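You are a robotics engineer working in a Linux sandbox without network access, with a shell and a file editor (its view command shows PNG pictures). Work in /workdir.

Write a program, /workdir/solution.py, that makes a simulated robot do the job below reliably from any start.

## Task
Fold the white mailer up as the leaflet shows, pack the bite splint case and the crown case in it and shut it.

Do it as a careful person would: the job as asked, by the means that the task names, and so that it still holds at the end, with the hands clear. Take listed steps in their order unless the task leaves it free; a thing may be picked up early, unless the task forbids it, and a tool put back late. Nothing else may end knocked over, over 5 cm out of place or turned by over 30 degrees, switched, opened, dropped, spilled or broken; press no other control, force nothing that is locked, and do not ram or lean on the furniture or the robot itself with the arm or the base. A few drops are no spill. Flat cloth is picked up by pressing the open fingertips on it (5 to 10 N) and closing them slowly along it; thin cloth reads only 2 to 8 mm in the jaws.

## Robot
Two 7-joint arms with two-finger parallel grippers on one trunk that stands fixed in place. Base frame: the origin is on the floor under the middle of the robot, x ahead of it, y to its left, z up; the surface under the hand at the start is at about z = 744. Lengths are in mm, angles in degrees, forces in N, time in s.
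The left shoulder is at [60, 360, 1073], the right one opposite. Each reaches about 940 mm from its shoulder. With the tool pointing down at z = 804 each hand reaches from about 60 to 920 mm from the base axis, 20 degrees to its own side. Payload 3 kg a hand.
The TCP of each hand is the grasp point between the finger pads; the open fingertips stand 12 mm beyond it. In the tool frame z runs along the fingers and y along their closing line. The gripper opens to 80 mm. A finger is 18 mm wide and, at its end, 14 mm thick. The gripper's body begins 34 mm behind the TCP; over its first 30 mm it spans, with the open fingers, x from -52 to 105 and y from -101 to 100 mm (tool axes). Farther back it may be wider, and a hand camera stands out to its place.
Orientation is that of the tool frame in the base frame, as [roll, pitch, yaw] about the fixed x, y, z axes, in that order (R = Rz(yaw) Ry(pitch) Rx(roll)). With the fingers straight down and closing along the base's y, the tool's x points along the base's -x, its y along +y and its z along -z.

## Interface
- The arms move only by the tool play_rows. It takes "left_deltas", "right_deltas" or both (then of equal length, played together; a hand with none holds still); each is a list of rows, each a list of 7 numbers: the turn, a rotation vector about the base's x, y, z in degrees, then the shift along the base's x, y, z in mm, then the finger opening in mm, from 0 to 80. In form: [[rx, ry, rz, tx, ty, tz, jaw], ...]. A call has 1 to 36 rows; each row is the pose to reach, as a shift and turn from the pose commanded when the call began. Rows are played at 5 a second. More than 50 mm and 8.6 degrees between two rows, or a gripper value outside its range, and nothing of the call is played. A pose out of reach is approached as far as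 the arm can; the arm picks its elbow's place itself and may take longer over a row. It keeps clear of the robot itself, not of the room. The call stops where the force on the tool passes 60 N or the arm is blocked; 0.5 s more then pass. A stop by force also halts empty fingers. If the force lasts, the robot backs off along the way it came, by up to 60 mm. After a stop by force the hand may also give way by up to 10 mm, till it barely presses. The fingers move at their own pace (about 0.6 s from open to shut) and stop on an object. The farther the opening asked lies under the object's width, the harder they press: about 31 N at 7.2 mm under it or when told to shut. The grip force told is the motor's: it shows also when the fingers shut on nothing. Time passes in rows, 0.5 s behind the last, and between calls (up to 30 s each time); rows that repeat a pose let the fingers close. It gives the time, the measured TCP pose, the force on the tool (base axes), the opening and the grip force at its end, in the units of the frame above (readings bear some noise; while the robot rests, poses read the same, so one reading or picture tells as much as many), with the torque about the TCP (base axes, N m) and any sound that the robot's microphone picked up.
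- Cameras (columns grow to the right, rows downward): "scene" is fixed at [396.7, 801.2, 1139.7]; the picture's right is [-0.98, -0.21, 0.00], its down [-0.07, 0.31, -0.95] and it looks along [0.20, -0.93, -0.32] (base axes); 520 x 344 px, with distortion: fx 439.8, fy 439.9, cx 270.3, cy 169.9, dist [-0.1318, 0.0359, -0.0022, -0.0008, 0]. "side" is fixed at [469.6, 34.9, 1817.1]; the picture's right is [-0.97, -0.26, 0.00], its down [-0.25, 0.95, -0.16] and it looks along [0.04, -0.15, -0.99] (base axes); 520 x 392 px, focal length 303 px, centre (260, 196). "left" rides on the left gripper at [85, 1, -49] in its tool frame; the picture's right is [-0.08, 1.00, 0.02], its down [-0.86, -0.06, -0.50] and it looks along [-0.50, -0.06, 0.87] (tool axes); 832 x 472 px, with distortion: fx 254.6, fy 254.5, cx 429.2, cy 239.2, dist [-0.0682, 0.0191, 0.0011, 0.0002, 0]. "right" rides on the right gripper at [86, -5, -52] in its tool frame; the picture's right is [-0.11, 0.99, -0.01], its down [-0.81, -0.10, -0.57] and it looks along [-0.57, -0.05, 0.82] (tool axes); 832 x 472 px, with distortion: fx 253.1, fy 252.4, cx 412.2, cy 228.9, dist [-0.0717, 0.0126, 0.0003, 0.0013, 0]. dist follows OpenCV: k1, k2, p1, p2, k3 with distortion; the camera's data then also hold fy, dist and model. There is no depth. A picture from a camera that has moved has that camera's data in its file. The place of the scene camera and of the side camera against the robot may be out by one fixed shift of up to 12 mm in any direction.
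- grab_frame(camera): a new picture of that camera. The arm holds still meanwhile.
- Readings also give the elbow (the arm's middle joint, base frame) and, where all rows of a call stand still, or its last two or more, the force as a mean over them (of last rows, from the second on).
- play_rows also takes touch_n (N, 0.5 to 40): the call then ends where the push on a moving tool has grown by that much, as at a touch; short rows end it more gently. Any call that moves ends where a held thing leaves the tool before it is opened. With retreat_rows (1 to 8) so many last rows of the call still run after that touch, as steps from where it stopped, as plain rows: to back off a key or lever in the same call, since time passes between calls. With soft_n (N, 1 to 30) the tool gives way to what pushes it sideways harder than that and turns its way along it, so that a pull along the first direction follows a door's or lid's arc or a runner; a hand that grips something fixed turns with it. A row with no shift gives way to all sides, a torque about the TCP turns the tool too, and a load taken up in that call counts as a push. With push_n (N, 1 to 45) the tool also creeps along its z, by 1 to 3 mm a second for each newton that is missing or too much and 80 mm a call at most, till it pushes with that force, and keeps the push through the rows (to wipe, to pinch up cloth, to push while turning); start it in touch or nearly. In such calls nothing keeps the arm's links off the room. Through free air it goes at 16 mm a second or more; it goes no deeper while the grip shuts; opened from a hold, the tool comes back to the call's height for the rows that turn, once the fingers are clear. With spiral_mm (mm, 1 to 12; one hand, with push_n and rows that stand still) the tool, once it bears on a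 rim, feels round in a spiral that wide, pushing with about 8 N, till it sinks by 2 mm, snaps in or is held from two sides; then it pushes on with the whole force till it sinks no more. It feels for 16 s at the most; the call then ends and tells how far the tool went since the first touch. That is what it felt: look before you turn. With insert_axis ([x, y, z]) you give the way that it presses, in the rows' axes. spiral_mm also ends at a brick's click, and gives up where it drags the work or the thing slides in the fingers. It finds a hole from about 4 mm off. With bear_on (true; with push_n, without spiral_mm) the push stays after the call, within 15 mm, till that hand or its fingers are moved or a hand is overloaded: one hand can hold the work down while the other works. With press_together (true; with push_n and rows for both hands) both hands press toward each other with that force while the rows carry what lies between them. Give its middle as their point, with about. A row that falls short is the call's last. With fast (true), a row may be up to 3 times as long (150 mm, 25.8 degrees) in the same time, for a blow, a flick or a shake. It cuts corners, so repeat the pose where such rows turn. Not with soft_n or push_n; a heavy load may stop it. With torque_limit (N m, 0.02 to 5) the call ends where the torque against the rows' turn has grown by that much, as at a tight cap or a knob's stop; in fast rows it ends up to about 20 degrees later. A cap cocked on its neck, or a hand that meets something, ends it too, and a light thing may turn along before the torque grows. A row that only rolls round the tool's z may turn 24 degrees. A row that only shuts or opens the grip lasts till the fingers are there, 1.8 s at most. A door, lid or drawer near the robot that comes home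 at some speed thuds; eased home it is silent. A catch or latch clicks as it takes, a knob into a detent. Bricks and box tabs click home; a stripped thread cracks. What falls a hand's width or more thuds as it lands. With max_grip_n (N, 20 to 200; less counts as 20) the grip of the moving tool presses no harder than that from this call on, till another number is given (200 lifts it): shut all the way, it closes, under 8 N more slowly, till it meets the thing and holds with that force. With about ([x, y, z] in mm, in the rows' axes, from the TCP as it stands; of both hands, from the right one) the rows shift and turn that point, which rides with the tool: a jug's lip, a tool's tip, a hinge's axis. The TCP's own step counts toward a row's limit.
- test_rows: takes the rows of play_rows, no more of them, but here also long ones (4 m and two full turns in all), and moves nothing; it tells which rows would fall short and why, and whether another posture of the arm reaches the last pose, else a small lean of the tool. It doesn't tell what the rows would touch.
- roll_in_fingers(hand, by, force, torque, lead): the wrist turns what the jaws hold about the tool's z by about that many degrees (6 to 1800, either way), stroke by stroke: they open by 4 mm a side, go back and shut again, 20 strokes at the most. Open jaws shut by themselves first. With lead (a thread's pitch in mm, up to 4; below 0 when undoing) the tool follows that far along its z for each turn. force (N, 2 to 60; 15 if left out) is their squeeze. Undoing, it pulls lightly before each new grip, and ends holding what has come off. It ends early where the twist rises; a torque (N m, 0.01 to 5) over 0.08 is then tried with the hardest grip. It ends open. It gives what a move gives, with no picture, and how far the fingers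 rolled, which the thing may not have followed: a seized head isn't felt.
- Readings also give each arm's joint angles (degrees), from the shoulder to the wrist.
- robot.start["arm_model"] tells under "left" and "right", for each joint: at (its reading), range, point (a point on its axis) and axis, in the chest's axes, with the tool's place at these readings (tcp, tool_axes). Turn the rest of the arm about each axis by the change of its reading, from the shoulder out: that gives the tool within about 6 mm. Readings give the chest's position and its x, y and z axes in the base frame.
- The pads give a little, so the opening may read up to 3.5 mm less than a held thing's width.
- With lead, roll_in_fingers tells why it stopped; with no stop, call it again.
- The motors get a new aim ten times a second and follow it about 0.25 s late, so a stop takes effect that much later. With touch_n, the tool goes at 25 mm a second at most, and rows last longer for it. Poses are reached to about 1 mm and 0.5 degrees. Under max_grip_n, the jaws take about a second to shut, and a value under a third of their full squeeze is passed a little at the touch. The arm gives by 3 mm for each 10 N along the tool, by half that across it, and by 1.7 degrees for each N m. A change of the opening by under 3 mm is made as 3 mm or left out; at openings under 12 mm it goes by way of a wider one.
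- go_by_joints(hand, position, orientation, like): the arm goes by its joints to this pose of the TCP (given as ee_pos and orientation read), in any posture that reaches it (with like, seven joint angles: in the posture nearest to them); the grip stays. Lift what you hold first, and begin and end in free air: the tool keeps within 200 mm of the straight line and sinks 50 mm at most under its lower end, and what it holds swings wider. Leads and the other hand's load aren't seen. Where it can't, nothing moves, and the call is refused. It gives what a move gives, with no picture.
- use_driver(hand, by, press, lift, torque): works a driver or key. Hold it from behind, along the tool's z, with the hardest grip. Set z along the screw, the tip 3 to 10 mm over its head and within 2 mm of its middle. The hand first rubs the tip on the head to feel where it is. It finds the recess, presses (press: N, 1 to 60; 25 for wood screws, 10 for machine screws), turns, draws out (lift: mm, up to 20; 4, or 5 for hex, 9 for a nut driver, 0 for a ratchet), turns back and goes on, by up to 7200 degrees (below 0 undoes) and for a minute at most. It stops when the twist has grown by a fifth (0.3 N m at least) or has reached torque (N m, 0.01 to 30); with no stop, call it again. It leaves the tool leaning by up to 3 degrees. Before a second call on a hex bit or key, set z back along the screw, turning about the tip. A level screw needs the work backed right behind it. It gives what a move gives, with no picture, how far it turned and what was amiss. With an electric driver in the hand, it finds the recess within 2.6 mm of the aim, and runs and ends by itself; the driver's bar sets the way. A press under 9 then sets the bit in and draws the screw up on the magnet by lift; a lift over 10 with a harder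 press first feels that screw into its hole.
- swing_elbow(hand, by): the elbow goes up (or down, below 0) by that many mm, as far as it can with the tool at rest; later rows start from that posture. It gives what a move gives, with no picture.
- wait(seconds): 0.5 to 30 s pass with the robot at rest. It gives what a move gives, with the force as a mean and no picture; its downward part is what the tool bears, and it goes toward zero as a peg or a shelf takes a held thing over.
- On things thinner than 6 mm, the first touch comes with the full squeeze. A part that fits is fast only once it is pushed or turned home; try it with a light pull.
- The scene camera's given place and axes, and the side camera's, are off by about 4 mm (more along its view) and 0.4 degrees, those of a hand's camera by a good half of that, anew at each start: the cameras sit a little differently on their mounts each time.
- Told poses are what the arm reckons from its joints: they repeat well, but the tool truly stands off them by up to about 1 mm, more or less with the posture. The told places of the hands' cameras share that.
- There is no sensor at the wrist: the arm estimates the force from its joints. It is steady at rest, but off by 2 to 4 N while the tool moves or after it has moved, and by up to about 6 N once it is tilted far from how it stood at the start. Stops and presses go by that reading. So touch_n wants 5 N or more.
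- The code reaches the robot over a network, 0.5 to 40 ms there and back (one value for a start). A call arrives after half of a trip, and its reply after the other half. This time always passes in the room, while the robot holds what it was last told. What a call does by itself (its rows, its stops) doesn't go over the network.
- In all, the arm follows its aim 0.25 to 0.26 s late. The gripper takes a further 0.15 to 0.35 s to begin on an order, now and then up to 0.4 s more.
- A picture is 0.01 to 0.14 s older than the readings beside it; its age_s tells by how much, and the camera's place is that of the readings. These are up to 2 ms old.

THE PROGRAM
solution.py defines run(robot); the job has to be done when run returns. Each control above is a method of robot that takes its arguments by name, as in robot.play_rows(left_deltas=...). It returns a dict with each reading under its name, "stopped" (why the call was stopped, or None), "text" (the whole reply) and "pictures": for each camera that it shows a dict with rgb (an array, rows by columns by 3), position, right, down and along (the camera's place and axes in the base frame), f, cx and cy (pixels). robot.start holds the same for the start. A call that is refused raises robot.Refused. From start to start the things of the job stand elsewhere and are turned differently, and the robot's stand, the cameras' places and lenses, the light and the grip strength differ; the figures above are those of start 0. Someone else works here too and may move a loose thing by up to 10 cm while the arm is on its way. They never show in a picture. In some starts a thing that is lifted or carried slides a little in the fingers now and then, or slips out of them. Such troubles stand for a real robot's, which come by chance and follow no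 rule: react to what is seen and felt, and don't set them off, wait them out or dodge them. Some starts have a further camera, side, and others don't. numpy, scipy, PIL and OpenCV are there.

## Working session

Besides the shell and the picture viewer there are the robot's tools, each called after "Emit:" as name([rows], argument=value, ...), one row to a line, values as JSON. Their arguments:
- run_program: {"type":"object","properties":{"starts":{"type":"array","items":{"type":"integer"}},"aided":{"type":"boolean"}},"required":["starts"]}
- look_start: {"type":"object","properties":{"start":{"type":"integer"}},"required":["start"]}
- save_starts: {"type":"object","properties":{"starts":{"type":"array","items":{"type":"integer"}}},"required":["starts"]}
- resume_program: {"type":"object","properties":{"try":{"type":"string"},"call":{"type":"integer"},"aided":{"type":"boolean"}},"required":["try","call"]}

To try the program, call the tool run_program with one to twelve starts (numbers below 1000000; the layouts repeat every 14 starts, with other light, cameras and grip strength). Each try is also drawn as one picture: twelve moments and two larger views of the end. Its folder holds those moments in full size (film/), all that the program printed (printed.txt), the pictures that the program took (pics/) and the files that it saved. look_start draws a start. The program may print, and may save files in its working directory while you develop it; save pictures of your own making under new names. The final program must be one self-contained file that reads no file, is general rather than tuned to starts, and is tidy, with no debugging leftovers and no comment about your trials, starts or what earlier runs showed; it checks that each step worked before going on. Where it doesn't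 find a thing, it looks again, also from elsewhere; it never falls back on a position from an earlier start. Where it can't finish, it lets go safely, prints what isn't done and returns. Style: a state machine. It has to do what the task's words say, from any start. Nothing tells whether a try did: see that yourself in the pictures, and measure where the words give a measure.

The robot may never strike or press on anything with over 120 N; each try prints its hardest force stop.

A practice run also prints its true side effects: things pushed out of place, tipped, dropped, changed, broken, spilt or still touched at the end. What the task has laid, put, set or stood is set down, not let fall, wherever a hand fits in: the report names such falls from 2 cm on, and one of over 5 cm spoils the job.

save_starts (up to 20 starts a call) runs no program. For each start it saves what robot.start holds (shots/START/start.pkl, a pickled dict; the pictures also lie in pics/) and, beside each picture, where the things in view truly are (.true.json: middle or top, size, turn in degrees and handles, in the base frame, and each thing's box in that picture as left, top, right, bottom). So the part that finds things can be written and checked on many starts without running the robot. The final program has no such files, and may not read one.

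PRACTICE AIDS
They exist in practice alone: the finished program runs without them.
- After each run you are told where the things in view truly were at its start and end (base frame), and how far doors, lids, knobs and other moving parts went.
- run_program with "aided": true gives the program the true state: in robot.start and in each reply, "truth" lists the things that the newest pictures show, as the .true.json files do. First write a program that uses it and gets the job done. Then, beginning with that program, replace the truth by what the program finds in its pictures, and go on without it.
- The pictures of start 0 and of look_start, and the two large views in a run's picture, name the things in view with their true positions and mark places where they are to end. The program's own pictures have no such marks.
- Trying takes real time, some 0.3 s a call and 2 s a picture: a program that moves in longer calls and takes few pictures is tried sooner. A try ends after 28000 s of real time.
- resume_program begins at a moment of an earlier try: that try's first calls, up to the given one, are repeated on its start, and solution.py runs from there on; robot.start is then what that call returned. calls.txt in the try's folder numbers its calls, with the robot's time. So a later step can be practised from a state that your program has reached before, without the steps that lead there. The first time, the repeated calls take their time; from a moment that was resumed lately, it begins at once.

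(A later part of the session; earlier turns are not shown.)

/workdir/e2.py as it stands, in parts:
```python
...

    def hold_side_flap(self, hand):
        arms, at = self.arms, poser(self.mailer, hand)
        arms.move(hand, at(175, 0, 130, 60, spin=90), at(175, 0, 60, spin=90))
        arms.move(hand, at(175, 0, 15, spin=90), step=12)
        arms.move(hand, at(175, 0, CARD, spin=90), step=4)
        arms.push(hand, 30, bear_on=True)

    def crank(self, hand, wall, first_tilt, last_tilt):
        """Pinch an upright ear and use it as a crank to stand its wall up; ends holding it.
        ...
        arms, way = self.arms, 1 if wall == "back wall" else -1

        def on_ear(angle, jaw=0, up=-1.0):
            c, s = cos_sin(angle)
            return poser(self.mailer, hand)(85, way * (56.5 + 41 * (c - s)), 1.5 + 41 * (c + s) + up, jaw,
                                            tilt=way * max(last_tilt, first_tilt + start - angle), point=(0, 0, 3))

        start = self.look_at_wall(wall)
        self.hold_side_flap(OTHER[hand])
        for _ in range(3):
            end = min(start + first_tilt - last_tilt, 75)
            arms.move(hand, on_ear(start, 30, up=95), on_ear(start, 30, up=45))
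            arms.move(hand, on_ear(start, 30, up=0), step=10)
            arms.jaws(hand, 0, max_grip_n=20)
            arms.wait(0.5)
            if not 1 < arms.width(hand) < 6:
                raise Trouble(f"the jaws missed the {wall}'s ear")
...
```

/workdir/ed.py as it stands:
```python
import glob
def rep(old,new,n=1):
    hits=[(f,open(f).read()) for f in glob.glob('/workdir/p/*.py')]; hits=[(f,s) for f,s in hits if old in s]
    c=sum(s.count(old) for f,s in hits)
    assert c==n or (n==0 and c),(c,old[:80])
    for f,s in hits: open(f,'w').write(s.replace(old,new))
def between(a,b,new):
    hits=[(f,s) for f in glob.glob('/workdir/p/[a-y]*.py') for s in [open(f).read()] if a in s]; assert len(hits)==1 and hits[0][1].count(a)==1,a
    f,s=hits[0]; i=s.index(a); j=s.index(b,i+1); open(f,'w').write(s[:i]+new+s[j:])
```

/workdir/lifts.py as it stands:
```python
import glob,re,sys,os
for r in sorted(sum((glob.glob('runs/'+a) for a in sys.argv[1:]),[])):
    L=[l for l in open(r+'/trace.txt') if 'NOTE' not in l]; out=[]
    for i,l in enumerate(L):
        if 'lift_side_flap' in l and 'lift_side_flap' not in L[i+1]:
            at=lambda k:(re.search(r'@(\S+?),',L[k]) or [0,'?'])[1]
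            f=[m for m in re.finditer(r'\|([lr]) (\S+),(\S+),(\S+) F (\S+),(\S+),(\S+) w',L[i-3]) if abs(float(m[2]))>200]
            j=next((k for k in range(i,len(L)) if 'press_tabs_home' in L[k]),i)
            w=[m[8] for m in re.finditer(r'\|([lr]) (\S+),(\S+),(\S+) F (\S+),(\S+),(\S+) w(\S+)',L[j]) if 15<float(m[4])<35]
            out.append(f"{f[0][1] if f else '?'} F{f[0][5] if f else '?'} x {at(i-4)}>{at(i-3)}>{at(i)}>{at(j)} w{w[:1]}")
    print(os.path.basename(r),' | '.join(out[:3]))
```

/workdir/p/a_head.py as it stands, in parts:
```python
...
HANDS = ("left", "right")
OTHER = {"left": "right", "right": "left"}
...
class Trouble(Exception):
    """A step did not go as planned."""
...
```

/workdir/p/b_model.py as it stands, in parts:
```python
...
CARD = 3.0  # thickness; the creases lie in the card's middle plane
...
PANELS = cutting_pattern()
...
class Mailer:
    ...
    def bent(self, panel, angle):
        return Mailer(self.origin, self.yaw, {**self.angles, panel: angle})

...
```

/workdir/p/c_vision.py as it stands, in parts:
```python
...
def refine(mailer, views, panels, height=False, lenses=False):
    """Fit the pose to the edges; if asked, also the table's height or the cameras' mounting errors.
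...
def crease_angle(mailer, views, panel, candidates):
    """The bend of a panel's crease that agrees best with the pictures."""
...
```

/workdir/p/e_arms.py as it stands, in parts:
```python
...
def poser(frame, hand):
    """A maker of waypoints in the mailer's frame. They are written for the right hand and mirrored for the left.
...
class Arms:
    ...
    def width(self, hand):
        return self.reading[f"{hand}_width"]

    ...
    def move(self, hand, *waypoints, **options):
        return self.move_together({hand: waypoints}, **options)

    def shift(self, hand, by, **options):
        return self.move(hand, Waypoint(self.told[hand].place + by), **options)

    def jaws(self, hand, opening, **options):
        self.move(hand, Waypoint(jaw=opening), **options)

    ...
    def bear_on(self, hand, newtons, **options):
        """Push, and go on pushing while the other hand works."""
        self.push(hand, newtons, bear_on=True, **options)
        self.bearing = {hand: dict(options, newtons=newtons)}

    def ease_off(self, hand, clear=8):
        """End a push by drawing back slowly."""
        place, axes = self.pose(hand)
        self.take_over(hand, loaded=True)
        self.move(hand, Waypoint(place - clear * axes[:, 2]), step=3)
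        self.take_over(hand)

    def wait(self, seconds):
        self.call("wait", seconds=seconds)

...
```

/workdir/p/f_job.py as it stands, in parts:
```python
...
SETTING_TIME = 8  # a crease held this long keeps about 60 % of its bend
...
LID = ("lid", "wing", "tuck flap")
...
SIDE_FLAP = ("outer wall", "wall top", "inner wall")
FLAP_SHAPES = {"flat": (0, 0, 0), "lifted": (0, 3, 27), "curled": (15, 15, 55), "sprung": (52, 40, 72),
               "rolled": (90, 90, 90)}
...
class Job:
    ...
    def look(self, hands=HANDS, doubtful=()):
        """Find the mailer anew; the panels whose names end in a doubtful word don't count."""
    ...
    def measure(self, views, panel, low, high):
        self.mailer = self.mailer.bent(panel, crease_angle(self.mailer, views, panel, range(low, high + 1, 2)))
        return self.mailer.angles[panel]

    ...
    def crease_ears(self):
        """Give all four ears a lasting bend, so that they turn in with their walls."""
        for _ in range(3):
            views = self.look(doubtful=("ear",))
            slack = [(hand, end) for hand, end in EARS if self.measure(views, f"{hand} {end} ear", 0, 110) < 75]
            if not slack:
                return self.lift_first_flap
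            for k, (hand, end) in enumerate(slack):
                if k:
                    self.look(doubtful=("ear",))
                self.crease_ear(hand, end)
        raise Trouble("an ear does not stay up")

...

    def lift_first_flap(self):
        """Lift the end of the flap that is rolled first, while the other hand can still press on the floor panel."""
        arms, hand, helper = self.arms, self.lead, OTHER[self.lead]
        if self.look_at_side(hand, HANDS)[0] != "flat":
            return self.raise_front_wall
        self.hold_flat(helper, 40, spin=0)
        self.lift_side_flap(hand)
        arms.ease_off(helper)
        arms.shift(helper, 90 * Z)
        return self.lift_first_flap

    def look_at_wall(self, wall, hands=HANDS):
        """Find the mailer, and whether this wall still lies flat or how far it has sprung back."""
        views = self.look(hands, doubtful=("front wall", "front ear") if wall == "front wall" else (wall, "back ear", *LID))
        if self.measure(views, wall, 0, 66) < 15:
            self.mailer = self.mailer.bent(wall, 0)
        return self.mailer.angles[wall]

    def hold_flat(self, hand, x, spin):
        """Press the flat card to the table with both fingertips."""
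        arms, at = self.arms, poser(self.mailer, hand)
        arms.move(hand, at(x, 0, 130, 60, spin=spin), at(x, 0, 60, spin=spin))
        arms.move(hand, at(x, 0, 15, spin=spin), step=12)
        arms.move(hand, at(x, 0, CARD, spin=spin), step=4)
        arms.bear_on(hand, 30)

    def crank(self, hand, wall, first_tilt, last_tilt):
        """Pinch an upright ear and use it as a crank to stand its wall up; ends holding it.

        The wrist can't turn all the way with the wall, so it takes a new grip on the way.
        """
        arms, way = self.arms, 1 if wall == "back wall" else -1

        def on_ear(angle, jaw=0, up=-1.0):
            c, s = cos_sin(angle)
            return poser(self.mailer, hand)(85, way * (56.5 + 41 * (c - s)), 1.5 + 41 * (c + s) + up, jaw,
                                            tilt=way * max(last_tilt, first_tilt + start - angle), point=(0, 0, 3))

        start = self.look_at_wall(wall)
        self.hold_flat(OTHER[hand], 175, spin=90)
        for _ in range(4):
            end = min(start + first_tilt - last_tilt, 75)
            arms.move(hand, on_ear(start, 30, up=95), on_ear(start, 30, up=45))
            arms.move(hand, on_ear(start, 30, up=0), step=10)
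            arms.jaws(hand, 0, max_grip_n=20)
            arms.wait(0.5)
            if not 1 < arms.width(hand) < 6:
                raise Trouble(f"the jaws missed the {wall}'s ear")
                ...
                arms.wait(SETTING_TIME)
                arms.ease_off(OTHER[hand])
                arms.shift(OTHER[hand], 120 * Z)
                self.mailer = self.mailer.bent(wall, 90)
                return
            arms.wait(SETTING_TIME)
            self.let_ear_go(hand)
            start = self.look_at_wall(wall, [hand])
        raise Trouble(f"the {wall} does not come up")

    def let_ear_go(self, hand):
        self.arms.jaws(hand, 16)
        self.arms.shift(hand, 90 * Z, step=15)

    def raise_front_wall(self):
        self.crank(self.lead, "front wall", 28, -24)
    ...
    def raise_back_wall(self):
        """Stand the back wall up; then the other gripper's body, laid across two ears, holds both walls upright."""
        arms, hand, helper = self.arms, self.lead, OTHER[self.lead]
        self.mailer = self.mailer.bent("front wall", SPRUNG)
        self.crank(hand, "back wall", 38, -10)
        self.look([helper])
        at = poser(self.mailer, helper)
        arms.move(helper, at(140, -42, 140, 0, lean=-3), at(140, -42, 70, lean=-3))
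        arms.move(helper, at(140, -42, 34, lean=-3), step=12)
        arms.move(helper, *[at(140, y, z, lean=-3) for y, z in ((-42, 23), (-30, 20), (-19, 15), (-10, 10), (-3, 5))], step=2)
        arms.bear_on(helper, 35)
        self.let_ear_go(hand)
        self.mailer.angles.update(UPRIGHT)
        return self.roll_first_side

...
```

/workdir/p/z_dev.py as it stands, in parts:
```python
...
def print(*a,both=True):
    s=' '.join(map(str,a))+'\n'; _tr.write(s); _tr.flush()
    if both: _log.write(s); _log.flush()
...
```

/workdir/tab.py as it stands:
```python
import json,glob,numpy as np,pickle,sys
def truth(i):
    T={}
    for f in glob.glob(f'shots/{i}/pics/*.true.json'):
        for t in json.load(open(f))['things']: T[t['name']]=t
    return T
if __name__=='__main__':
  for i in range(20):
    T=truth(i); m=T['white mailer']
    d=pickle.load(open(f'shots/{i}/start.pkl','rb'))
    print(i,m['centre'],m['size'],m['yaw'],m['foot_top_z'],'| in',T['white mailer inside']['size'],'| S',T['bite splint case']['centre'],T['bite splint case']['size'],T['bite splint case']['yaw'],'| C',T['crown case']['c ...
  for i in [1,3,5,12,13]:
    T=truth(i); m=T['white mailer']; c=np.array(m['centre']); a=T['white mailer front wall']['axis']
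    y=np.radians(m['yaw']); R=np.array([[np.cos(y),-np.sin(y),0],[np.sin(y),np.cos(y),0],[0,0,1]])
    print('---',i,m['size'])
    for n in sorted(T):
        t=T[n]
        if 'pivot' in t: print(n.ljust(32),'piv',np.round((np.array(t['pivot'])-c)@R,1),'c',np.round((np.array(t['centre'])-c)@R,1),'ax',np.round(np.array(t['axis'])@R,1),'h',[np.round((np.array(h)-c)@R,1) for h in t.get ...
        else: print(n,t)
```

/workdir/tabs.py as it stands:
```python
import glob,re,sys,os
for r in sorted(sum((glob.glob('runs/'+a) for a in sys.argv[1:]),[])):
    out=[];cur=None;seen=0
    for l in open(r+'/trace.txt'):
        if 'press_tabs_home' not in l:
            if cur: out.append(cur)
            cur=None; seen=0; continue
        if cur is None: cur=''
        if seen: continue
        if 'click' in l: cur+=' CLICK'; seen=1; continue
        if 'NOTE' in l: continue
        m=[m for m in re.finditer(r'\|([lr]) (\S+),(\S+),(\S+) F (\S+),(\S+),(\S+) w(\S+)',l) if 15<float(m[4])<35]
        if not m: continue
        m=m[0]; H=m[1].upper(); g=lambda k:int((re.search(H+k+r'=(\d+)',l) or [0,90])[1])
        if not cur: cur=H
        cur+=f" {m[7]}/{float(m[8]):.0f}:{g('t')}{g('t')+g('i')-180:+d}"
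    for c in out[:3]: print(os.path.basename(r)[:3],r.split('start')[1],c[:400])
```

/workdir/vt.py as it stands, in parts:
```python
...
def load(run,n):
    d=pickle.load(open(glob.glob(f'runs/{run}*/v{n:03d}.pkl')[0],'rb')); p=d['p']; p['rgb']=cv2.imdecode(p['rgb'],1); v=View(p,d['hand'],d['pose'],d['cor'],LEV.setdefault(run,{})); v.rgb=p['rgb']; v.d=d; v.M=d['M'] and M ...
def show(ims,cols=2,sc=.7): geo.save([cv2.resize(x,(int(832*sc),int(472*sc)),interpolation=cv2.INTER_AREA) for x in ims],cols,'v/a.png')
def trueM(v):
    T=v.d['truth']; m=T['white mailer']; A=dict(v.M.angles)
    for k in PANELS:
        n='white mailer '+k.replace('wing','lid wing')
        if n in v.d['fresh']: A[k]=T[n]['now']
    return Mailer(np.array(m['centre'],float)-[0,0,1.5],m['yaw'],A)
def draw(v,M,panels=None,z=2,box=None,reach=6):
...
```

```bash
cd /workdir && ./ts 125 136 079 | cut -c1-130; ./ts 178 205 079 | sed -E 's/\|r [^F]*F/|r/' | cut -c1-140; ./ts 196 203 078_start61 | cut -c1-150
```

```text
125 hold_flat:1025 |r 40.1,-0.5,60.0 F 0,-1,0 w60.5 | @-2.0,0.2,-0.3 y0.0
126 hold_flat:1026 |r 39.8,0.2,15.0 F -0,-1,1 w60.5 | @-2.0,0.2,-0.3 y0.0
127 hold_flat:1027 |r 39.9,0.4,3.1 F 0,-1,1 w60.5 | @-2.0,0.2,-0.3 y0.0
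128 hold_flat:1028 |r 38.4,2.9,2.8 F 2,-6,30 w60.7 | @-3.0,3.2,-0.3 y0.0
129 lift_side_flap:1149 |l -244.5,-4.2,70.5 F -1,-1,3 w0.0 |r 38.2,3.1,2.8 F 2,-6,31 w60.7 | @-3.0,3.2,-0.3 y0.0
130 lift_side_flap:1150 |l -244.5,-5.2,15.5 F -1,0,2 w0.0 |r 38.2,3.1,2.8 F 2,-6,30 w60.7 | @-3.0,3.2,-0.3 y0.0
131 lift_side_flap:1151 |l -233.7,-4.2,0.5 F -15,-2,8 w0.0 |r 39.2,3.5,2.7 F 4,-4,30 w60.7 | @-2.0,3.2,-0.3 y0.0
132 lift_side_flap:1152 |l -211.8,-3.4,44.9 F -8,-3,8 w0.0 |r 40.6,4.3,2.6 F 6,-3,30 w60.7 | Lt=12 Li=36 @-1.0,4.2,-0.3 y0.0
133 lift_side_flap:1153 |l -211.3,-3.3,45.5 F -7,-2,8 w0.0 |r 40.6,4.3,2.6 F 6,-3,30 w60.7 | Lt=10 Li=40 @-1.0,4.2,-0.3 y0.0
134 lift_side_flap:1154 |l -242.0,-4.5,65.3 F -1,1,-0 w0.0 |r 40.1,4.4,2.7 F 5,-2,29 w60.7 | Li=18 @-1.0,4.2,-0.3 y0.0
135 lift_first_flap:1011 |r 40.6,-0.4,5.0 F -0,-0,-1 w60.5 | Li=18 @-1.0,0.2,-0.3 y0.0
136 lift_first_flap:1012 |r 41.4,-1.0,94.7 F -1,-1,0 w60.5 | Li=18 @-1.0,0.2,-0.3 y0.0
== lift_first_flap call 136 t330
179 hold_flat:1025 |r -0,-0,-0 w60.5 | F=51 Li=18 @-1.4,0.4,-0.3 y0.0
180 hold_flat:1026 |r -1,-1,1 w60.5 | F=51 Li=18 @-1.4,0.4,-0.3 y0.0
181 hold_flat:1027 |r 0,-1,1 w60.5 | F=51 Li=18 @-1.4,0.4,-0.3 y0.0
182 hold_flat:1028 |r 2,-6,31 w60.7 | F=51 Li=18 @-2.3,2.4,-0.3 y0.0
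183 crank:1046 |l -84.4,91.3,81.2 F -2,-2,3 w29.8 |r 2,-4,30 w60.7 | @-2.3,2.4,-0.3 y0.0
184 crank:1047 |l -84.8,92.0,35.5 F -0,-2,2 w29.8 |r 2,-4,30 w60.7 | Li=18 @-2.3,2.4,-0.3 y0.0
185 crank:1048 |l -86.2,92.1,36.5 F -4,-1,1 w2.9 |r 3,-4,30 w60.7 | Li=18 @-2.3,2.4,-0.3 y0.0
186 crank:1049 |r 3,-4,30 w60.7 | Li=18 @-2.3,2.4,-0.3 y0.0
187 crank:1052 |l -86.7,56.2,50.0 F -3,2,2 w2.9 |r 1,-2,29 w60.7 | B=45 @-2.3,1.4,-0.3 y0.0
188 crank:1060 |l -86.6,56.2,50.2 F -2,2,3 w2.9 |r 1,-3,30 w60.7 | B=45 @-2.3,1.4,-0.3 y0.0
189 let_ear_go:1066 |l -86.7,56.3,50.0 F -0,-0,2 w16.0 |r 1,-3,30 w60.7 | B=15 Li=18 @-2.3,1.4,-0.3 y0.0
190 let_ear_go:1067 |l -84.6,54.7,139.8 F -0,-1,-0 w16.0 |r 1,-3,30 w60.7 | B=15 Li=18 @-2.3,1.4,-0.3 y0.0
look 192 moved -5.3,4.6 2.0 L 375 @2.9,-3.3,-0.3 y-2.0 F=51 B=15 Li=18
measure back wall 66.0 15.1
193 crank:1046 |l -85.4,30.6,93.9 F 1,-1,2 w29.8 |r 1,-2,30 w60.7 | B=15 Li=18 @2.9,-3.3,-0.3 y-2.0
194 crank:1047 |l -85.2,30.3,49.2 F -1,-1,0 w29.8 |r 1,-3,31 w60.7 | B=15 Li=18 @2.9,-3.3,-0.3 y-2.0
195 crank:1048 |l -85.4,29.8,48.8 F -1,-1,2 w0.0 |r 1,-2,30 w60.7 | B=15 Li=18 @2.9,-3.3,-0.3 y-2.0
196 crank:1049 |r 1,-2,30 w60.7 | B=15 Li=18 @2.9,-3.3,-0.3 y-2.0
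raise back wall: the jaws missed the back wall's ear
197 withdraw:810 |l -85.5,29.9,48.8 F -1,-1,2 w0.0 |r 1,-2,30 w60.7 | B=15 Li=18 @2.9,-3.3,-0.3 y-2.0
198 withdraw:813 |l -85.6,30.3,60.8 F -1,-1,1 w0.0 |r 1,-3,30 w60.7 | B=15 Li=18 @2.9,-3.3,-0.3 y-2.0
199 withdraw:814 |l -85.2,85.3,131.6 F -2,-1,1 w0.0 |r 1,-3,30 w60.7 | B=15 @2.9,-3.3,-0.3 y-2.0
200 withdraw:815 |l -85.5,85.0,255.5 F 0,0,1 w0.0 |r 1,-3,30 w60.7 | F=51 B=15 @2.9,-3.3,-0.3 y-2.0
201 withdraw:810 |r -1,1,8 w60.7 | F=51 B=15 @3.8,-4.4,-0.3 y-2.0
202 withdraw:812 |r -0,0,1 w72.5 | F=51 B=15 @3.8,-4.4,-0.3 y-2.0
203 withdraw:813 |r 0,-0,-0 w72.5 | F=51 B=15 @3.8,-4.4,3.7 y-2.0 TILT4
204 withdraw:814 |r -1,-0,-1 w72.5 | F=51 B=15 @3.9,-2.4,14.7 y-2.0 TILT15
205 withdraw:815 |r 0,-0,0 w72.5 | F=51 Li=18 @3.9,-2.4,14.7 y-2.0 TILT15
== raise_back_wall call 205 t472
look 197 moved 1.2,-3.8 -1.0 L 550 @-1.8,-1.6,-0.3 y0.8 F=53 B=81
198 raise_back_wall:1073 |l -85.6,21.2,41.4 F -3,0,26 w2.5 |r 140.0,-41.6,70.7 F 1,-0,-1 w0.0 | B=81 @-1.8,-1.6,-0.3 y0.8
199 raise_back_wall:1074 |l -85.6,21.2,41.4 F -4,0,26 w2.5 |r 140.1,-41.8,34.8 F 0,-0,-1 w0.0 | B=81 @-1.8,-1.6,-0.3 y0.8
200 raise_back_wall:1075 |l -85.6,21.1,41.4 F -3,1,24 w2.5 |r 138.8,-2.8,9.3 F 0,-4,9 w0.0 | B=81 @-0.8,-1.6,-0.3 y0.8
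201 raise_back_wall:1076 |l -85.8,21.4,41.5 F -3,3,24 w2.5 |r 135.0,0.6,6.7 F -3,-7,34 w0.0 | B=81 RFe=97 RBe=97 @-0.8,-0.6,-0.3 y0.8
202 let_ear_go:1053 |l -85.7,20.6,41.7 F -1,2,2 w15.5 |r 135.0,1.9,6.7 F -2,-6,35 w0.0 | B=81 RFe=97 RBe=97 @-0.8,-0.6,-0.3 y1.8
203 let_ear_go:1054 |l -86.5,18.7,120.6 F -0,-1,0 w15.5 |r 135.0,1.9,6.7 F -2,-6,35 w0.0 | RFe=97 RBe=97 @-0.8,-0.6,-0.3 y1.8
== roll_first_side call 203 t491
```

```bash
cd /workdir && sed -n 1,70p p/c_vision.py; sed -n 101,173p p/c_vision.py; cat > t.py <<'E'
from vt import *
v=load('079',192); T=trueM(v); P=[n for n in PANELS if not n.endswith(("back wall","back ear",*LID))]
M,a=refine(v.M,[v],P)
w=np.repeat((v.wood*255).astype(np.uint8)[...,None],3,2)
show([draw(v,T,P),draw(v,M.bent('back wall',66),P),v.rgb,w],sc=.8)
for name,m in (('true',T),('fit',M)):
    print(name,crease_angle(m,[v],'back wall',range(0,67,2)))
E
python t.py
```

```text
# ---------------------------------------------------------------- seeing

TABLE_ABOUT = 744
LENS_SPREAD = np.array([2.5, 2.5, 2.5, 0.25, 0.25, 0.25, 0.5])  # shift, turn, edge blur in pixels


class View:
    """One picture of a hand camera.

    Colours are judged against the wood and the greys in it, which are told apart as in that
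    camera's first picture.
    """

    def __init__(self, picture, hand, tool_pose, corrections, levels):
        self.hand, self.corrections = hand, corrections
        self.place = np.array(picture["position"], float)
        self.axes = np.array([picture[k] for k in ("right", "down", "along")], float)
        self.focal = np.array([picture["f"], picture.get("fy", picture["f"])], float)
        self.centre = np.array([picture["cx"], picture["cy"]], float)
        self.distortion = np.array(picture.get("dist", np.zeros(5)), float)
        tcp, tool_axes = tool_pose
        self.finger_side = np.cross(tcp + tool_axes @ [11, 0, 15] - self.place, tool_axes[:, 1])

        red, green, blue = cv2.split(np.log(cv2.GaussianBlur(np.float32(picture["rgb"]), (0, 0), 0.7) + 6))
        self.light, warmth = np.exp(green) + np.exp(blue), red - blue
        redness = red - green + 0.3 * warmth
        coldest, warmest = np.percentile(warmth, [10, 90])
        grey, wood, wood_redness = levels.get(hand, (coldest, max(warmest, coldest + 0.5), 0.5))
        for _ in range(4):
            warm = warmth > (grey + wood) / 2
            if 0.05 < warm.mean() < 0.95:
                grey, wood, wood_redness = np.median(warmth[~warm]), np.median(warmth[warm]), np.median(redness[warm])
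        levels.setdefault(hand, (grey, wood, wood_redness))
        self.warmth = (warmth - grey) / np.float32(wood - grey)  # 0 on card, 1 on wood
        self.wood = np.clip(self.warmth * 2.5 - 0.6, 0, 1)
        self.colours = {"bite splint case": redness - wood_redness > 0.22,
                        "crown case": warmth - grey < -0.3}

    def project(self, points, correction=None):
        correction = self.corrections[self.hand] if correction is None else correction
        seen = ((points - self.place) @ self.axes.T - correction[:3]) @ turn(correction[3:6], 1)
        x, y = (seen[..., k] / np.maximum(seen[..., 2], 1) for k in (0, 1))
        k1, k2, p1, p2, k3 = self.distortion
        r2 = np.minimum(x * x + y * y, 9)
        radial = 1 + r2 * (k1 + r2 * (k2 + r2 * k3)) + 2 * (p1 * y + p2 * x)
        return np.stack([x * radial + p2 * r2, y * radial + p1 * r2], axis=-1) * self.focal + self.centre

    def on_level(self, pixels, z):
        """The points at height z that these pixels show."""
        correction = self.corrections[self.hand]
        ideal = cv2.undistortPoints(((pixels - self.centre) / self.focal).reshape(-1, 1, 2),
                                    np.eye(3), self.distortion).reshape(-1, 2)
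        rays = np.column_stack([ideal, np.ones(len(ideal))]) @ turn(correction[3:6], -1) @ self.axes
        place = self.place + correction[:3] @ self.axes
        return place + rays * (z - place[2]) / np.minimum(rays[:, 2:], -0.05)

    @staticmethod
    def read(image, pixels):
        """The image's values at these pixels; nan outside it."""
        return ndimage.map_coordinates(image, [pixels[..., 1], pixels[..., 0]], order=1, cval=np.nan)

    def cover(self, mailer, panels):
        """An image that is 1 where these panels show."""
        image = np.zeros(self.wood.shape, np.float32)
        for panel in panels:
            corners = np.vstack([mailer.folded(panel, PANELS[panel][3], z) for z in (0, CARD)])
            pixels = self.project(mailer.to_base(corners)).clip(-1e4, 1e4)
            cv2.fillConvexPoly(image, cv2.convexHull(np.int32(pixels.round())), 1)
        return image

def match_edges(mailer, view, panels, reach):
    """Pair points of the mailer's outline with the card-to-wood edges within reach of them.

    Gives the points, the edges' pixels, their outward directions and the pixels per mm.
    """
    def pixels(**shift):
        return view.project(mailer.to_base(mailer.rims(panels, 5, **shift)))

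    middle = pixels()
    way = unit(pixels(along=1) - middle)
    out = np.column_stack([way[:, 1], -way[:, 0]])
    out *= np.sign(np.sum((pixels(out=1) - middle) * out, axis=1, keepdims=True))
    top_shows = np.sum((pixels(z=CARD) - middle) * out, axis=1, keepdims=True) > 0
    points = np.where(top_shows, mailer.rims(panels, 5, z=CARD), mailer.rims(panels, 5, z=0))
    sight = mailer.to_base(points) - view.place
    edge, scale = view.project(mailer.to_base(points)), view.focal[0] / np.maximum(sight @ view.axes[2], 1)

    free = (view.read(view.cover(mailer, PANELS), edge + out * (2 + 3 * scale[:, None])) < 0.1) & (sight @ view.finger_side < 0)
    steps = np.arange(-reach, reach + 0.1, 0.5) * scale[:, None]

    def profile(image, shift):
        return view.read(image, edge[:, None] + out[:, None] * (steps + shift)[..., None])

    # Upright card takes on some of the wood's colour, so the edge is placed by brightness.
    card, wood = np.minimum(profile(view.warmth, -3), profile(view.warmth, -1.5)), profile(view.warmth, 3)
    drop = np.nan_to_num(profile(view.light, -1) - profile(view.light, 1))
    edges = (drop == ndimage.maximum_filter1d(drop, 3, mode="constant", cval=np.inf)) & (drop > 0.1 * profile(view.light, 1))
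    edges &= (wood > np.maximum(0.55, card + 0.2)) & (np.abs(card - 0.2) < 0.5)
    rows = np.flatnonzero(free & edges.any(axis=1))
    nearest = np.where(edges, np.abs(steps), np.inf)[rows].argmin(axis=1)
    return points[rows], edge[rows] + out[rows] * steps[rows, nearest, None], out[rows], scale[rows]


def refine(mailer, views, panels, height=False, lenses=False):
    """Fit the pose to the edges; if asked, also the table's height or the cameras' mounting errors.

    Gives the fitted mailer and the length of outline that agrees with it.
    """
    corrections = views[0].corrections
    free = np.array([True, True, height, True] + [lenses] * 14)

    def unpack(values):
        state = np.concatenate([mailer.origin, [mailer.yaw], *(corrections[hand] for hand in HANDS)])
        state[free] += values
        return Mailer(state[:3], state[3], mailer.angles), dict(zip(HANDS, state[4:].reshape(2, 7)))

    def misses(values):
        trial, lens = unpack(values)
        gaps = [(np.sum((view.project(trial.to_base(points), lens[view.hand]) - edge) * out, axis=1)
                 + lens[view.hand][6]) / scale for view, (points, edge, out, scale) in zip(views, matches)]
        return np.concatenate([0.01 * values, *(lens[hand] / LENS_SPREAD for hand in HANDS), *gaps])

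    for reach in (10, 6, 3, 3):
        matches = [match_edges(mailer, view, panels, reach) for view in views]
        fit = least_squares(misses, np.zeros(free.sum()), loss="soft_l1", f_scale=reach / 4, diff_step=1e-3)
        mailer, lens = unpack(fit.x)
        corrections.update(lens)
    return mailer, 5 * np.sum(np.abs(fit.fun[free.sum() + 14:]) < 1.5)


def find_blank(views):
    """The flat blank, wherever it lies on the table, with the table's height."""
    mailer = Mailer([0, 0, TABLE_ABOUT], 0)
    anywhere = grid(np.arange(420, 900, 14), np.arange(-500, 501, 14), 0)
    mailer = search(mailer, views, PANELS, anywhere, range(0, 360, 8), band=14)
    nearby = grid(np.arange(-15, 16, 5), np.arange(-15, 16, 5), 0)
    mailer = search(mailer, views, PANELS, np.array([nearby + z * Z for z in range(-24, 25, 8)]),
                    range(-6, 7, 2), band=6)
    mailer, agreeing = refine(mailer, views, PANELS, height=True)
    if agreeing < 700:
        raise Trouble("the flat mailer is not to be seen")
    return mailer

true 14.0
fit 66.0
```

View /workdir/v/a.png

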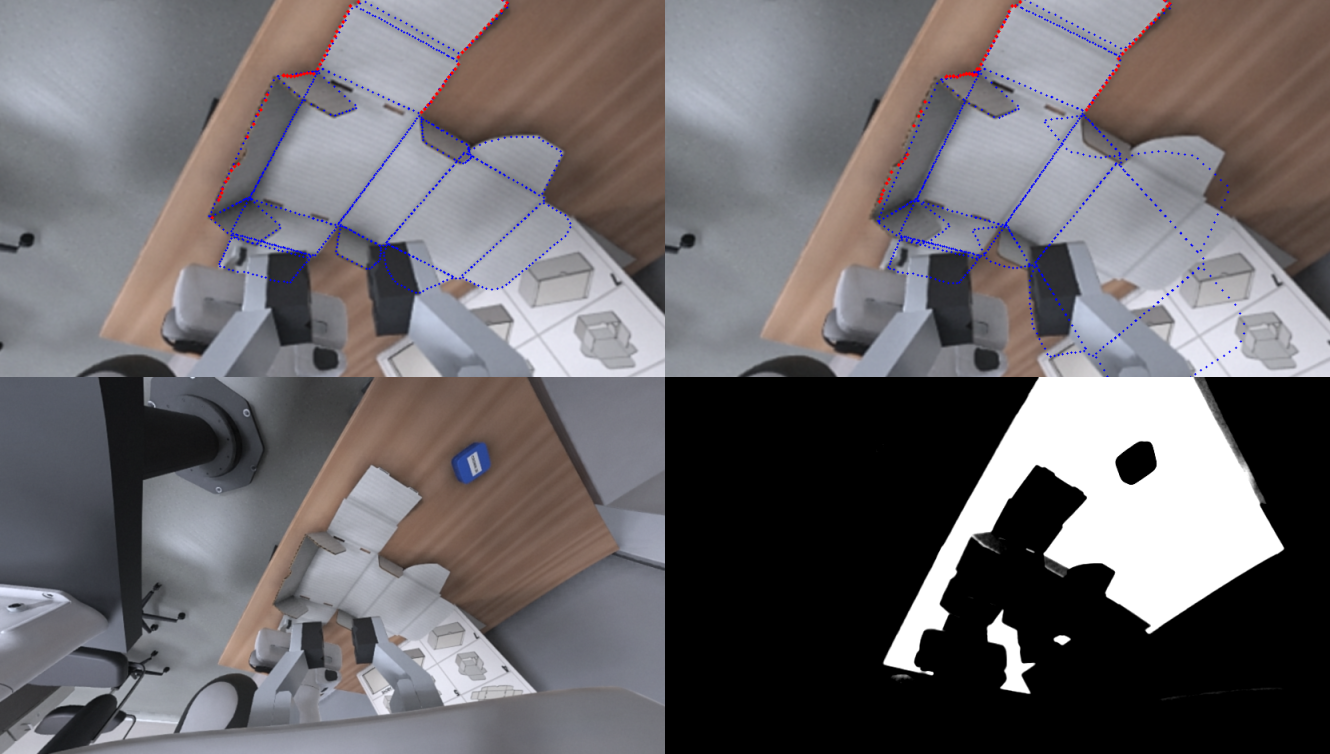

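```bash
cd /workdir && cat > /tmp/e.py <<'E'
from ed import *
rep("                return self.lift_first_flap\n","                return self.raise_front_wall\n")
between("    def lift_first_flap(self):","    def look_at_wall(","")
between("    def hold_flat(self, hand, x, spin):","    def crank(",'''    def hold_side_flap(self, hand):
        arms, at = self.arms, poser(self.mailer, hand)
        arms.move(hand, at(175, 0, 130, 60, spin=90), at(175, 0, 60, spin=90))
        arms.move(hand, at(175, 0, 15, spin=90), step=12)
        arms.move(hand, at(175, 0, CARD, spin=90), step=4)
        arms.bear_on(hand, 30)

''')
rep("self.hold_flat(OTHER[hand], 175, spin=90)","self.hold_side_flap(OTHER[hand])")
rep('"lifted": (0, 3, 27)','"lifted": (0, 0, 24)')
between("    def look_at_wall(self, wall, hands=HANDS):","    def hold_side_flap",'''    def look_at_wall(self, wall, hands=HANDS, most=66):
        """Find the mailer, and whether this wall still lies flat or how far it has sprung back."""
        views = self.look(hands, doubtful=(wall, "front ear") if wall == "front wall" else (wall, "back ear", *LID))
        if self.measure(views, wall, 0, most) < 11:
            self.mailer = self.mailer.bent(wall, 0)
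        return self.mailer.angles[wall]

''')
between("        for _ in range(4):\n            end = min(start","        raise Trouble(f\"the {wall} does not come up\")",'''        for _ in range(6):
            end = min(start + first_tilt - last_tilt, 75)
            arms.move(hand, on_ear(start, 30, up=95), on_ear(start, 30, up=45))
            arms.move(hand, on_ear(start, 30, up=0), step=10)
            arms.jaws(hand, 0, max_grip_n=20)
            arms.wait(0.5)
            if 1 < arms.width(hand) < 6:
                arms.move(hand, *[on_ear(angle) for angle in np.linspace(start, end, 16)])
                if end > 60:
                    break
                arms.wait(SETTING_TIME)
            self.let_ear_go(hand)
            start = self.look_at_wall(wall, [hand], most=int(0.8 * end))
        else:
    ''')
rep('''            raise Trouble(f"the {wall} does not come up")
''','''            raise Trouble(f"the {wall} does not come up")
        arms.move(hand, *[on_ear(angle) for angle in np.linspace(end, 90.5, 10)], push_n=20)
        arms.wait(SETTING_TIME)
        arms.ease_off(OTHER[hand])
        arms.shift(OTHER[hand], 120 * Z)
        self.mailer = self.mailer.bent(wall, 90)
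''')
rep('''        arms.move(helper, *[at(140, y, z, lean=-3) for y, z in ((-42, 23), (-30, 20), (-19, 15), (-10, 10), (-3, 5))], step=2)
        arms.bear_on(helper, 35)
''','''        arms.move(helper, *[at(140, y, z, lean=-3) for y, z in ((-42, 23), (-30, 20), (-19, 15), (-10, 10), (-3, 5))],
                  at(140, -3, CARD, lean=2.5), step=2)
        arms.bear_on(helper, 42)
''')
E
python /tmp/e.py && grep -h "measure .* wall" runs/0{60,65,66,78}*/trace.txt | awk '{print $2,$4,int($5+0.5)}' | sort -k1,1 -k3,3n | uniq -c | awk '{printf "%s %s/%s x%s; ",$2,$3,$4,$1}'; ./mk resume=078_start61:121 stop=pack
```

```text
back 0.0/0 x26; back 14.0/14 x6; back 14.0/15 x19; back 15.0/15 x1; back 20.0/20 x1; back 21.0/21 x1; back 22.0/22 x2; back 22.0/23 x8; back 23.0/23 x1; back 24.0/23 x4; back 22.0/24 x5; back 23.0/24 x1; back 24.0/24 x1; back 26.0/24 x1; back 30.0/34 x1; back 36.0/40 x1; back 42.0/46 x1; back 43.0/46 x1; front 0.0/0 x18; front 2.0/0 x1; front 3.0/0 x1; front 0.0/1 x5; front 2.0/1 x1; front 21.0/23 x1; front 22.0/23 x1; front 23.0/24 x5; front 24.0/24 x2; front 22.0/25 x1; front 23.0/25 x1; front 24.0/25 x6; front 25.0/25 x2; front 24.0/26 x1; front 25.0/26 x3; front 26.0/26 x1; front 27.0/26 x2; front 54.0/52 x1; front 54.0/53 x2; front 56.0/53 x2; front 54.0/54 x5; front 55.0/54 x1; front 56.0/54 x15; 
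```

Emit:
resume_program(try="078_start61", call=121, aided=true)

```text
start 61: the program ran to its end; ended at 659 s after 151 calls; force stops 0; side effects: none; picture: runs/080_start61/film.png
truly, at the start (base frame, mm): white mailer middle [614.0, 45.0, 750.0], turned -156.0 degrees; bite splint case middle [566.0, -357.0, 759.0], turned 80.0 degrees; white mailer inside top [615.0, 42.0, 752.0], turned -156.0 degrees; crown case middle [642.0, 340.0, 758.0], turned -21.0 degrees; white mailer right lid wing middle [594.0, -155.0, 750.0], turned to 0.0 degrees (shut 90.0, open 0.0); white mailer right back ear middle [549.0, -79.0, 750.0], turned to 0.0 degrees (shut 90.0, open 0.0); white mailer left front ear middle [679.0, 169.0, 750.0], turned to -0.0 degrees (shut 90.0, open 0.0); white mailer front wall middle [578.0, 125.0, 750.0], turned to 0.0 degrees (shut 90.0, open 0.0); white mailer tuck flap middle [719.0, -189.0, 750.0], turned to -0.0 degrees (shut 90.0, open 0.0); white mailer lid middle [686.0, -114.0, 750.0], turned to -0.0 degrees (shut 90.0, open 0.0); white mailer back wall middle [650.0, -35.0, 750.0], turned to -0.0 degrees (shut 90.0, open 0.0); white mailer right inner wall middle [441.0, -32.0, 750.0], turned to -0.0 degrees (shut 90.0, open 0.0); white mailer right wall top middle [473.0, -18.0, 750.0], turned to -0.0 degrees (shut 90.0, open 0.0); white mailer right outer wall middle [504.0, -4.0, 750.0], turned to -0.0 degrees (shut 90.0, open 0.0); white mailer right front ear middle [478.0, 79.0, 750.0], turned to -0.0 degrees (shut 90.0, open 0.0); white mailer left outer wall middle [723.0, 95.0, 750.0], turned to -0.0 degrees (shut 90.0, open 0.0)
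truly, at the end (base frame, mm): white mailer middle [557.0, 30.0, 750.0], turned -89.0 degrees; bite splint case middle [566.0, -357.0, 759.0], turned 80.0 degrees; white mailer inside top [561.0, 30.0, 752.0], turned -89.0 degrees; crown case middle [642.0, 340.0, 758.0], turned -21.0 degrees; white mailer left wall top middle [556.0, 115.0, 813.0], turned to 89.8 degrees (shut 90.0, open 0.0); white mailer left lid wing middle [614.0, 131.0, 868.0], turned to 0.1 degrees (shut 90.0, open 0.0); white mailer left inner wall middle [556.0, 111.0, 782.0], turned to 89.6 degrees (shut 90.0, open 0.0); white mailer left outer wall middle [556.0, 118.0, 782.0], turned to 89.6 degrees (shut 90.0, open 0.0); white mailer left back ear middle [588.0, 115.0, 781.0], turned to 89.5 degrees (shut 90.0, open 0.0); white mailer lid middle [615.0, 30.0, 868.0], turned to -1.1 degrees (shut 90.0, open 0.0); white mailer front wall middle [500.0, 29.0, 781.0], turned to 89.5 degrees (shut 90.0, open 0.0); white mailer tuck flap middle [618.0, 30.0, 951.0], turned to -0.0 degrees (shut 90.0, open 0.0); white mailer back wall middle [613.0, 30.0, 782.0], turned to 89.4 degrees (shut 90.0, open 0.0); white mailer right wall top middle [557.0, -55.0, 813.0], turned to 89.0 degrees (shut 90.0, open 0.0); white mailer right inner wall middle [557.0, -52.0, 782.0], turned to 90.3 degrees (shut 90.0, open 0.0); white mailer right front ear middle [526.0, -56.0, 781.0], turned to 89.5 degrees (shut 90.0, open 0.0)
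truly, parts that move: white mailer right lid wing turns from 90 (shut) to 0 (open) degrees: 0 at the start, 0 to 0.1 on the way, 0.1 at the end; white mailer right back ear turns from 90 (shut) to 0 (open) degrees: 0 at the start, 0 to 93.9 on the way, 89.5 at the end; white mailer left front ear turns from 90 (shut) to 0 (open) degrees: -0 at the start, -0 to 95 on the way, 89.5 at the end; white mailer front wall turns from 90 (shut) to 0 (open) degrees: 0 at the start, -0.1 to 92.4 on the way, 89.5 at the end; white mailer tuck flap turns from 90 (shut) to 0 (open) degrees: -0 at the start, -0 to -0 on the way, -0 at the end; white mailer lid turns from 90 (shut) to 0 (open) degrees: -0 at the start, -1.9 to -0 on the way, -1.1 at the end; white mailer back wall turns from 90 (shut) to 0 (open) degrees: -0 at the start, -0 to 89.4 on the way, 89.4 at the end; white mailer right inner wall turns from 90 (shut) to 0 (open) degrees: -0 at the start, -0 to 134.2 on the way, 90.3 at the end
```

```bash
cd /workdir && ./lg 1; ./ts 198 225 080 | cut -c1-150; python lifts.py '080*'; python tabs.py '080*'
```

```text
#### 080_start61
 [FW 121] .13 .6 .14 [BW 157] .9 .4/B=15 .6/B=88/lid=-2 [R1 191] .5/B=88 HL209 cc220 .4/B=86 [R2 229]
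  look 232 moved 9.5,-4.1 -0.1 L 1275 @-2.2,0.6,-0.3 y0.1 RFe=88 .6/B=87 HL252 cc263 .7 [pack 272]
END t659  bite  380,2,10 y-11 crown -316,87,9 y-22
198 lift_side_flap:1140 |l -231.9,-3.5,0.5 F -11,-2,5 w0.0 |r 140.6,0.6,2.9 F 4,-4,41 w0.0 | RFe=87 @0.4,0.2,-0.3 y0.3
199 lift_side_flap:1141 |l -209.5,-2.9,43.7 F -6,-0,2 w0.0 |r 140.9,0.5,2.9 F 5,-5,42 w0.0 | RFe=87 Lt=14 Li=35 @0.4,0.2,-0.3 y0.3
200 lift_side_flap:1142 |l -209.5,-2.9,43.5 F -6,-0,2 w0.0 |r 140.9,0.5,2.9 F 4,-4,41 w0.0 | RFe=87 Lt=14 Li=36 @0.4,0.2,-0.3 y0.3
201 lift_side_flap:1143 |l -242.5,-3.7,65.1 F -0,0,1 w0.0 |r 140.9,0.6,2.9 F 4,-4,40 w0.0 | B=87 RFe=87 Lt=2 Li=16 @0.4,0.2,-0.3 y0.3
202 roll_over:1168 |l -241.3,-3.4,45.9 F -0,0,1 w0.0 |r 140.8,0.6,2.9 F 2,-4,40 w0.0 | B=87 RFe=87 Lt=2 Li=16 @0.4,0.2,-0.3 y0.3
203 roll_over:1169 |l -238.7,-3.3,10.3 F -2,-2,2 w0.0 |r 140.7,0.6,2.9 F 3,-4,41 w0.0 | B=87 RFe=87 Lt=2 Li=16 @0.4,0.2,-0.3 y0.3
204 roll_over:1170 |l -138.1,-3.4,75.3 F -2,0,4 w60.3 |r 140.9,0.8,2.9 F 3,-3,40 w0.0 | RFe=87 Lo=57 Lt=15 Li=58 @0.4,0.2,-0.3 y0.3
205 roll_over:1170 |l -81.7,-3.3,67.6 F -5,-0,3 w64.3 |r 140.9,0.8,2.9 F 3,-3,40 w0.0 | RFe=87 Lt=17 Li=59 @0.4,0.2,-0.3 y0.3
206 roll_over:1177 |l -62.1,-3.4,62.5 F -0,-2,4 w66.1 |r 140.9,0.8,2.9 F 3,-3,40 w0.0 | RFe=87 Lt=18 Li=68 @0.4,0.2,-0.3 y0.3
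207 roll_over:1177 |l -67.2,-3.0,36.0 F -0,1,5 w47.7 |r 140.9,0.8,2.9 F 2,-3,40 w0.0 | B=87 RFe=87 Lt=16 Li=109 @0.4,0.2,-0.3 y0.3
208 roll_over:1177 |l -77.2,-3.2,30.2 F 2,-0,3 w23.3 |r 141.1,1.0,2.9 F 2,-3,40 w0.0 | B=87 RFe=87 Lt=19 Li=137 @0.4,1.2,-0.3 y0.3
NOTE 209 roll_over:1177 stopped in row 4 (left hand): the held thing left the tool
209 roll_over:1177 |l -83.1,-3.1,28.4 F 2,-0,3 w12.4 |r 140.6,1.3,2.8 F 1,-2,39 w0.0 | B=87 RFe=87 Lt=48 Li=125 @-0.6,1.2,-0.3 y0.3
210 roll_over:1177 |l -83.3,-3.5,28.2 F 3,2,3 w12.0 |r 140.4,1.4,2.8 F 2,-3,40 w0.0 | B=87 RFe=87 Lt=49 Li=125 @-0.6,0.2,-0.3 y0.3
211 press_tabs_home:1185 |l -85.0,-3.5,27.6 F 5,2,4 w8.6 |r 140.3,1.4,2.8 F 3,-5,43 w0.0 | B=87 RFe=87 Lt=57 Li=122 @-0.6,0.2,-0.3 y0.3
212 press_tabs_home:1188 |l -84.6,-3.4,27.7 F 2,-0,2 w14.9 |r 140.2,1.5,2.8 F 3,-5,43 w0.0 | B=87 RFe=87 Lt=51 Li=123 @-0.6,0.2,-0.3 y0.3
213 press_tabs_home:1189 |l -84.6,-3.8,27.0 F 3,1,1 w11.3 |r 139.9,1.6,2.8 F 2,-5,42 w0.0 | B=87 RFe=87 Lt=54 Li=122 @-0.6,0.2,-0.3 y0.3
214 press_tabs_home:1195 |l -84.8,-3.3,23.3 F 0,-2,9 w10.9 |r 139.9,1.6,2.8 F 2,-4,42 w0.0 | B=87 RFe=87 Lt=60 Li=118 @-0.6,0.2,-0.3 y0.3
215 press_tabs_home:1195 |l -84.3,-2.5,22.0 F -4,-8,30 w11.3 |r 140.0,1.7,2.8 F 2,-3,41 w0.0 | B=87 RFe=87 Lt=70 Li=108 @-0.6,0.2,-0.3 y0.3
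216 press_tabs_home:1195 |l -84.4,-1.8,22.1 F -5,-11,37 w11.5 |r 140.1,1.8,2.8 F 2,-2,40 w0.0 | B=87 RFe=87 Lt=70 Li=107 @-0.6,1.2,-0.3 y0.3
217 press_tabs_home:1195 |l -84.6,-1.9,22.3 F -1,-3,16 w11.3 |r 140.1,1.8,2.8 F 2,-3,41 w0.0 | B=87 RFe=87 Lt=70 Li=108 @-0.6,1.2,-0.3 y0.3
218 press_tabs_home:1195 |l -85.7,-1.9,22.1 F -2,0,14 w9.2 |r 139.8,1.9,2.8 F 2,-3,42 w0.0 | B=86 RFe=87 Lt=74 Li=106 @-0.6,1.2,-0.3 y0.3
219 press_tabs_home:1195 |l -85.6,-1.8,22.0 F -5,-7,33 w9.2 |r 139.8,1.9,2.8 F 2,-3,42 w0.0 | B=86 RFe=87 Lt=74 Li=106 @-0.6,1.2,-0.3 y0.3
NOTE 220 press_tabs_home:1195 heard: click, click
220 press_tabs_home:1195 |l -83.8,-1.5,19.9 F -1,-5,30 w15.1 |r 139.8,1.9,2.8 F 1,-2,41 w0.0 | B=86 RFe=87 @-0.6,1.2,-0.3 y0.3
221 press_tabs_home:1196 |l -85.2,-2.6,20.1 F 1,4,9 w15.1 |r 139.7,1.9,2.8 F 2,-3,42 w0.0 | B=86 RFe=87 @-0.6,1.2,-0.3 y0.3
222 press_tabs_home:1199 |l -85.5,-2.8,20.2 F 0,2,4 w50.2 |r 139.7,1.9,2.8 F 2,-4,42 w0.0 | B=86 RFe=87 @-0.6,1.2,-0.3 y0.3
223 press_tabs_home:1201 |l -83.9,-1.2,19.9 F -4,-9,35 w50.2 |r 139.9,2.1,2.8 F 1,1,40 w0.0 | B=86 RFe=87 @-0.6,2.2,-0.3 y0.3
224 press_tabs_home:1202 |l -85.9,-4.4,24.0 F -0,1,1 w50.2 |r 139.8,2.1,2.8 F 2,-1,42 w0.0 | B=86 RFe=87 @-0.6,1.2,-0.3 y0.3
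225 press_tabs_home:1203 |l -129.8,-3.7,124.8 F -1,-1,1 w71.2 |r 139.7,2.1,2.8 F 2,-1,42 w0.0 | RFe=87 @-0.6,1.2,-0.3 y0.3
080_start61 l F-11 x 0.4>0.4>0.4>-0.6 w['8.6'] | r F8 x -1.7>-1.7>-3.7>0.3 w['8.6']
080 61 L 4/9:57-1 2/15:51-6 1/11:54-4 9/11:60-2 30/11:70-2 37/12:70-3 16/11:70-2 14/9:74+0 33/9:74+0 CLICK
080 61 R 2/9:57-1 1/15:54-6 -1/11:55-3 10/11:69-2 29/11:70-2 36/11:70-2 15/11:70-2 14/9:73+0 31/9:73+0 CLICK
```

```bash
cd /workdir && ./mk
```

```text
(no output)
```

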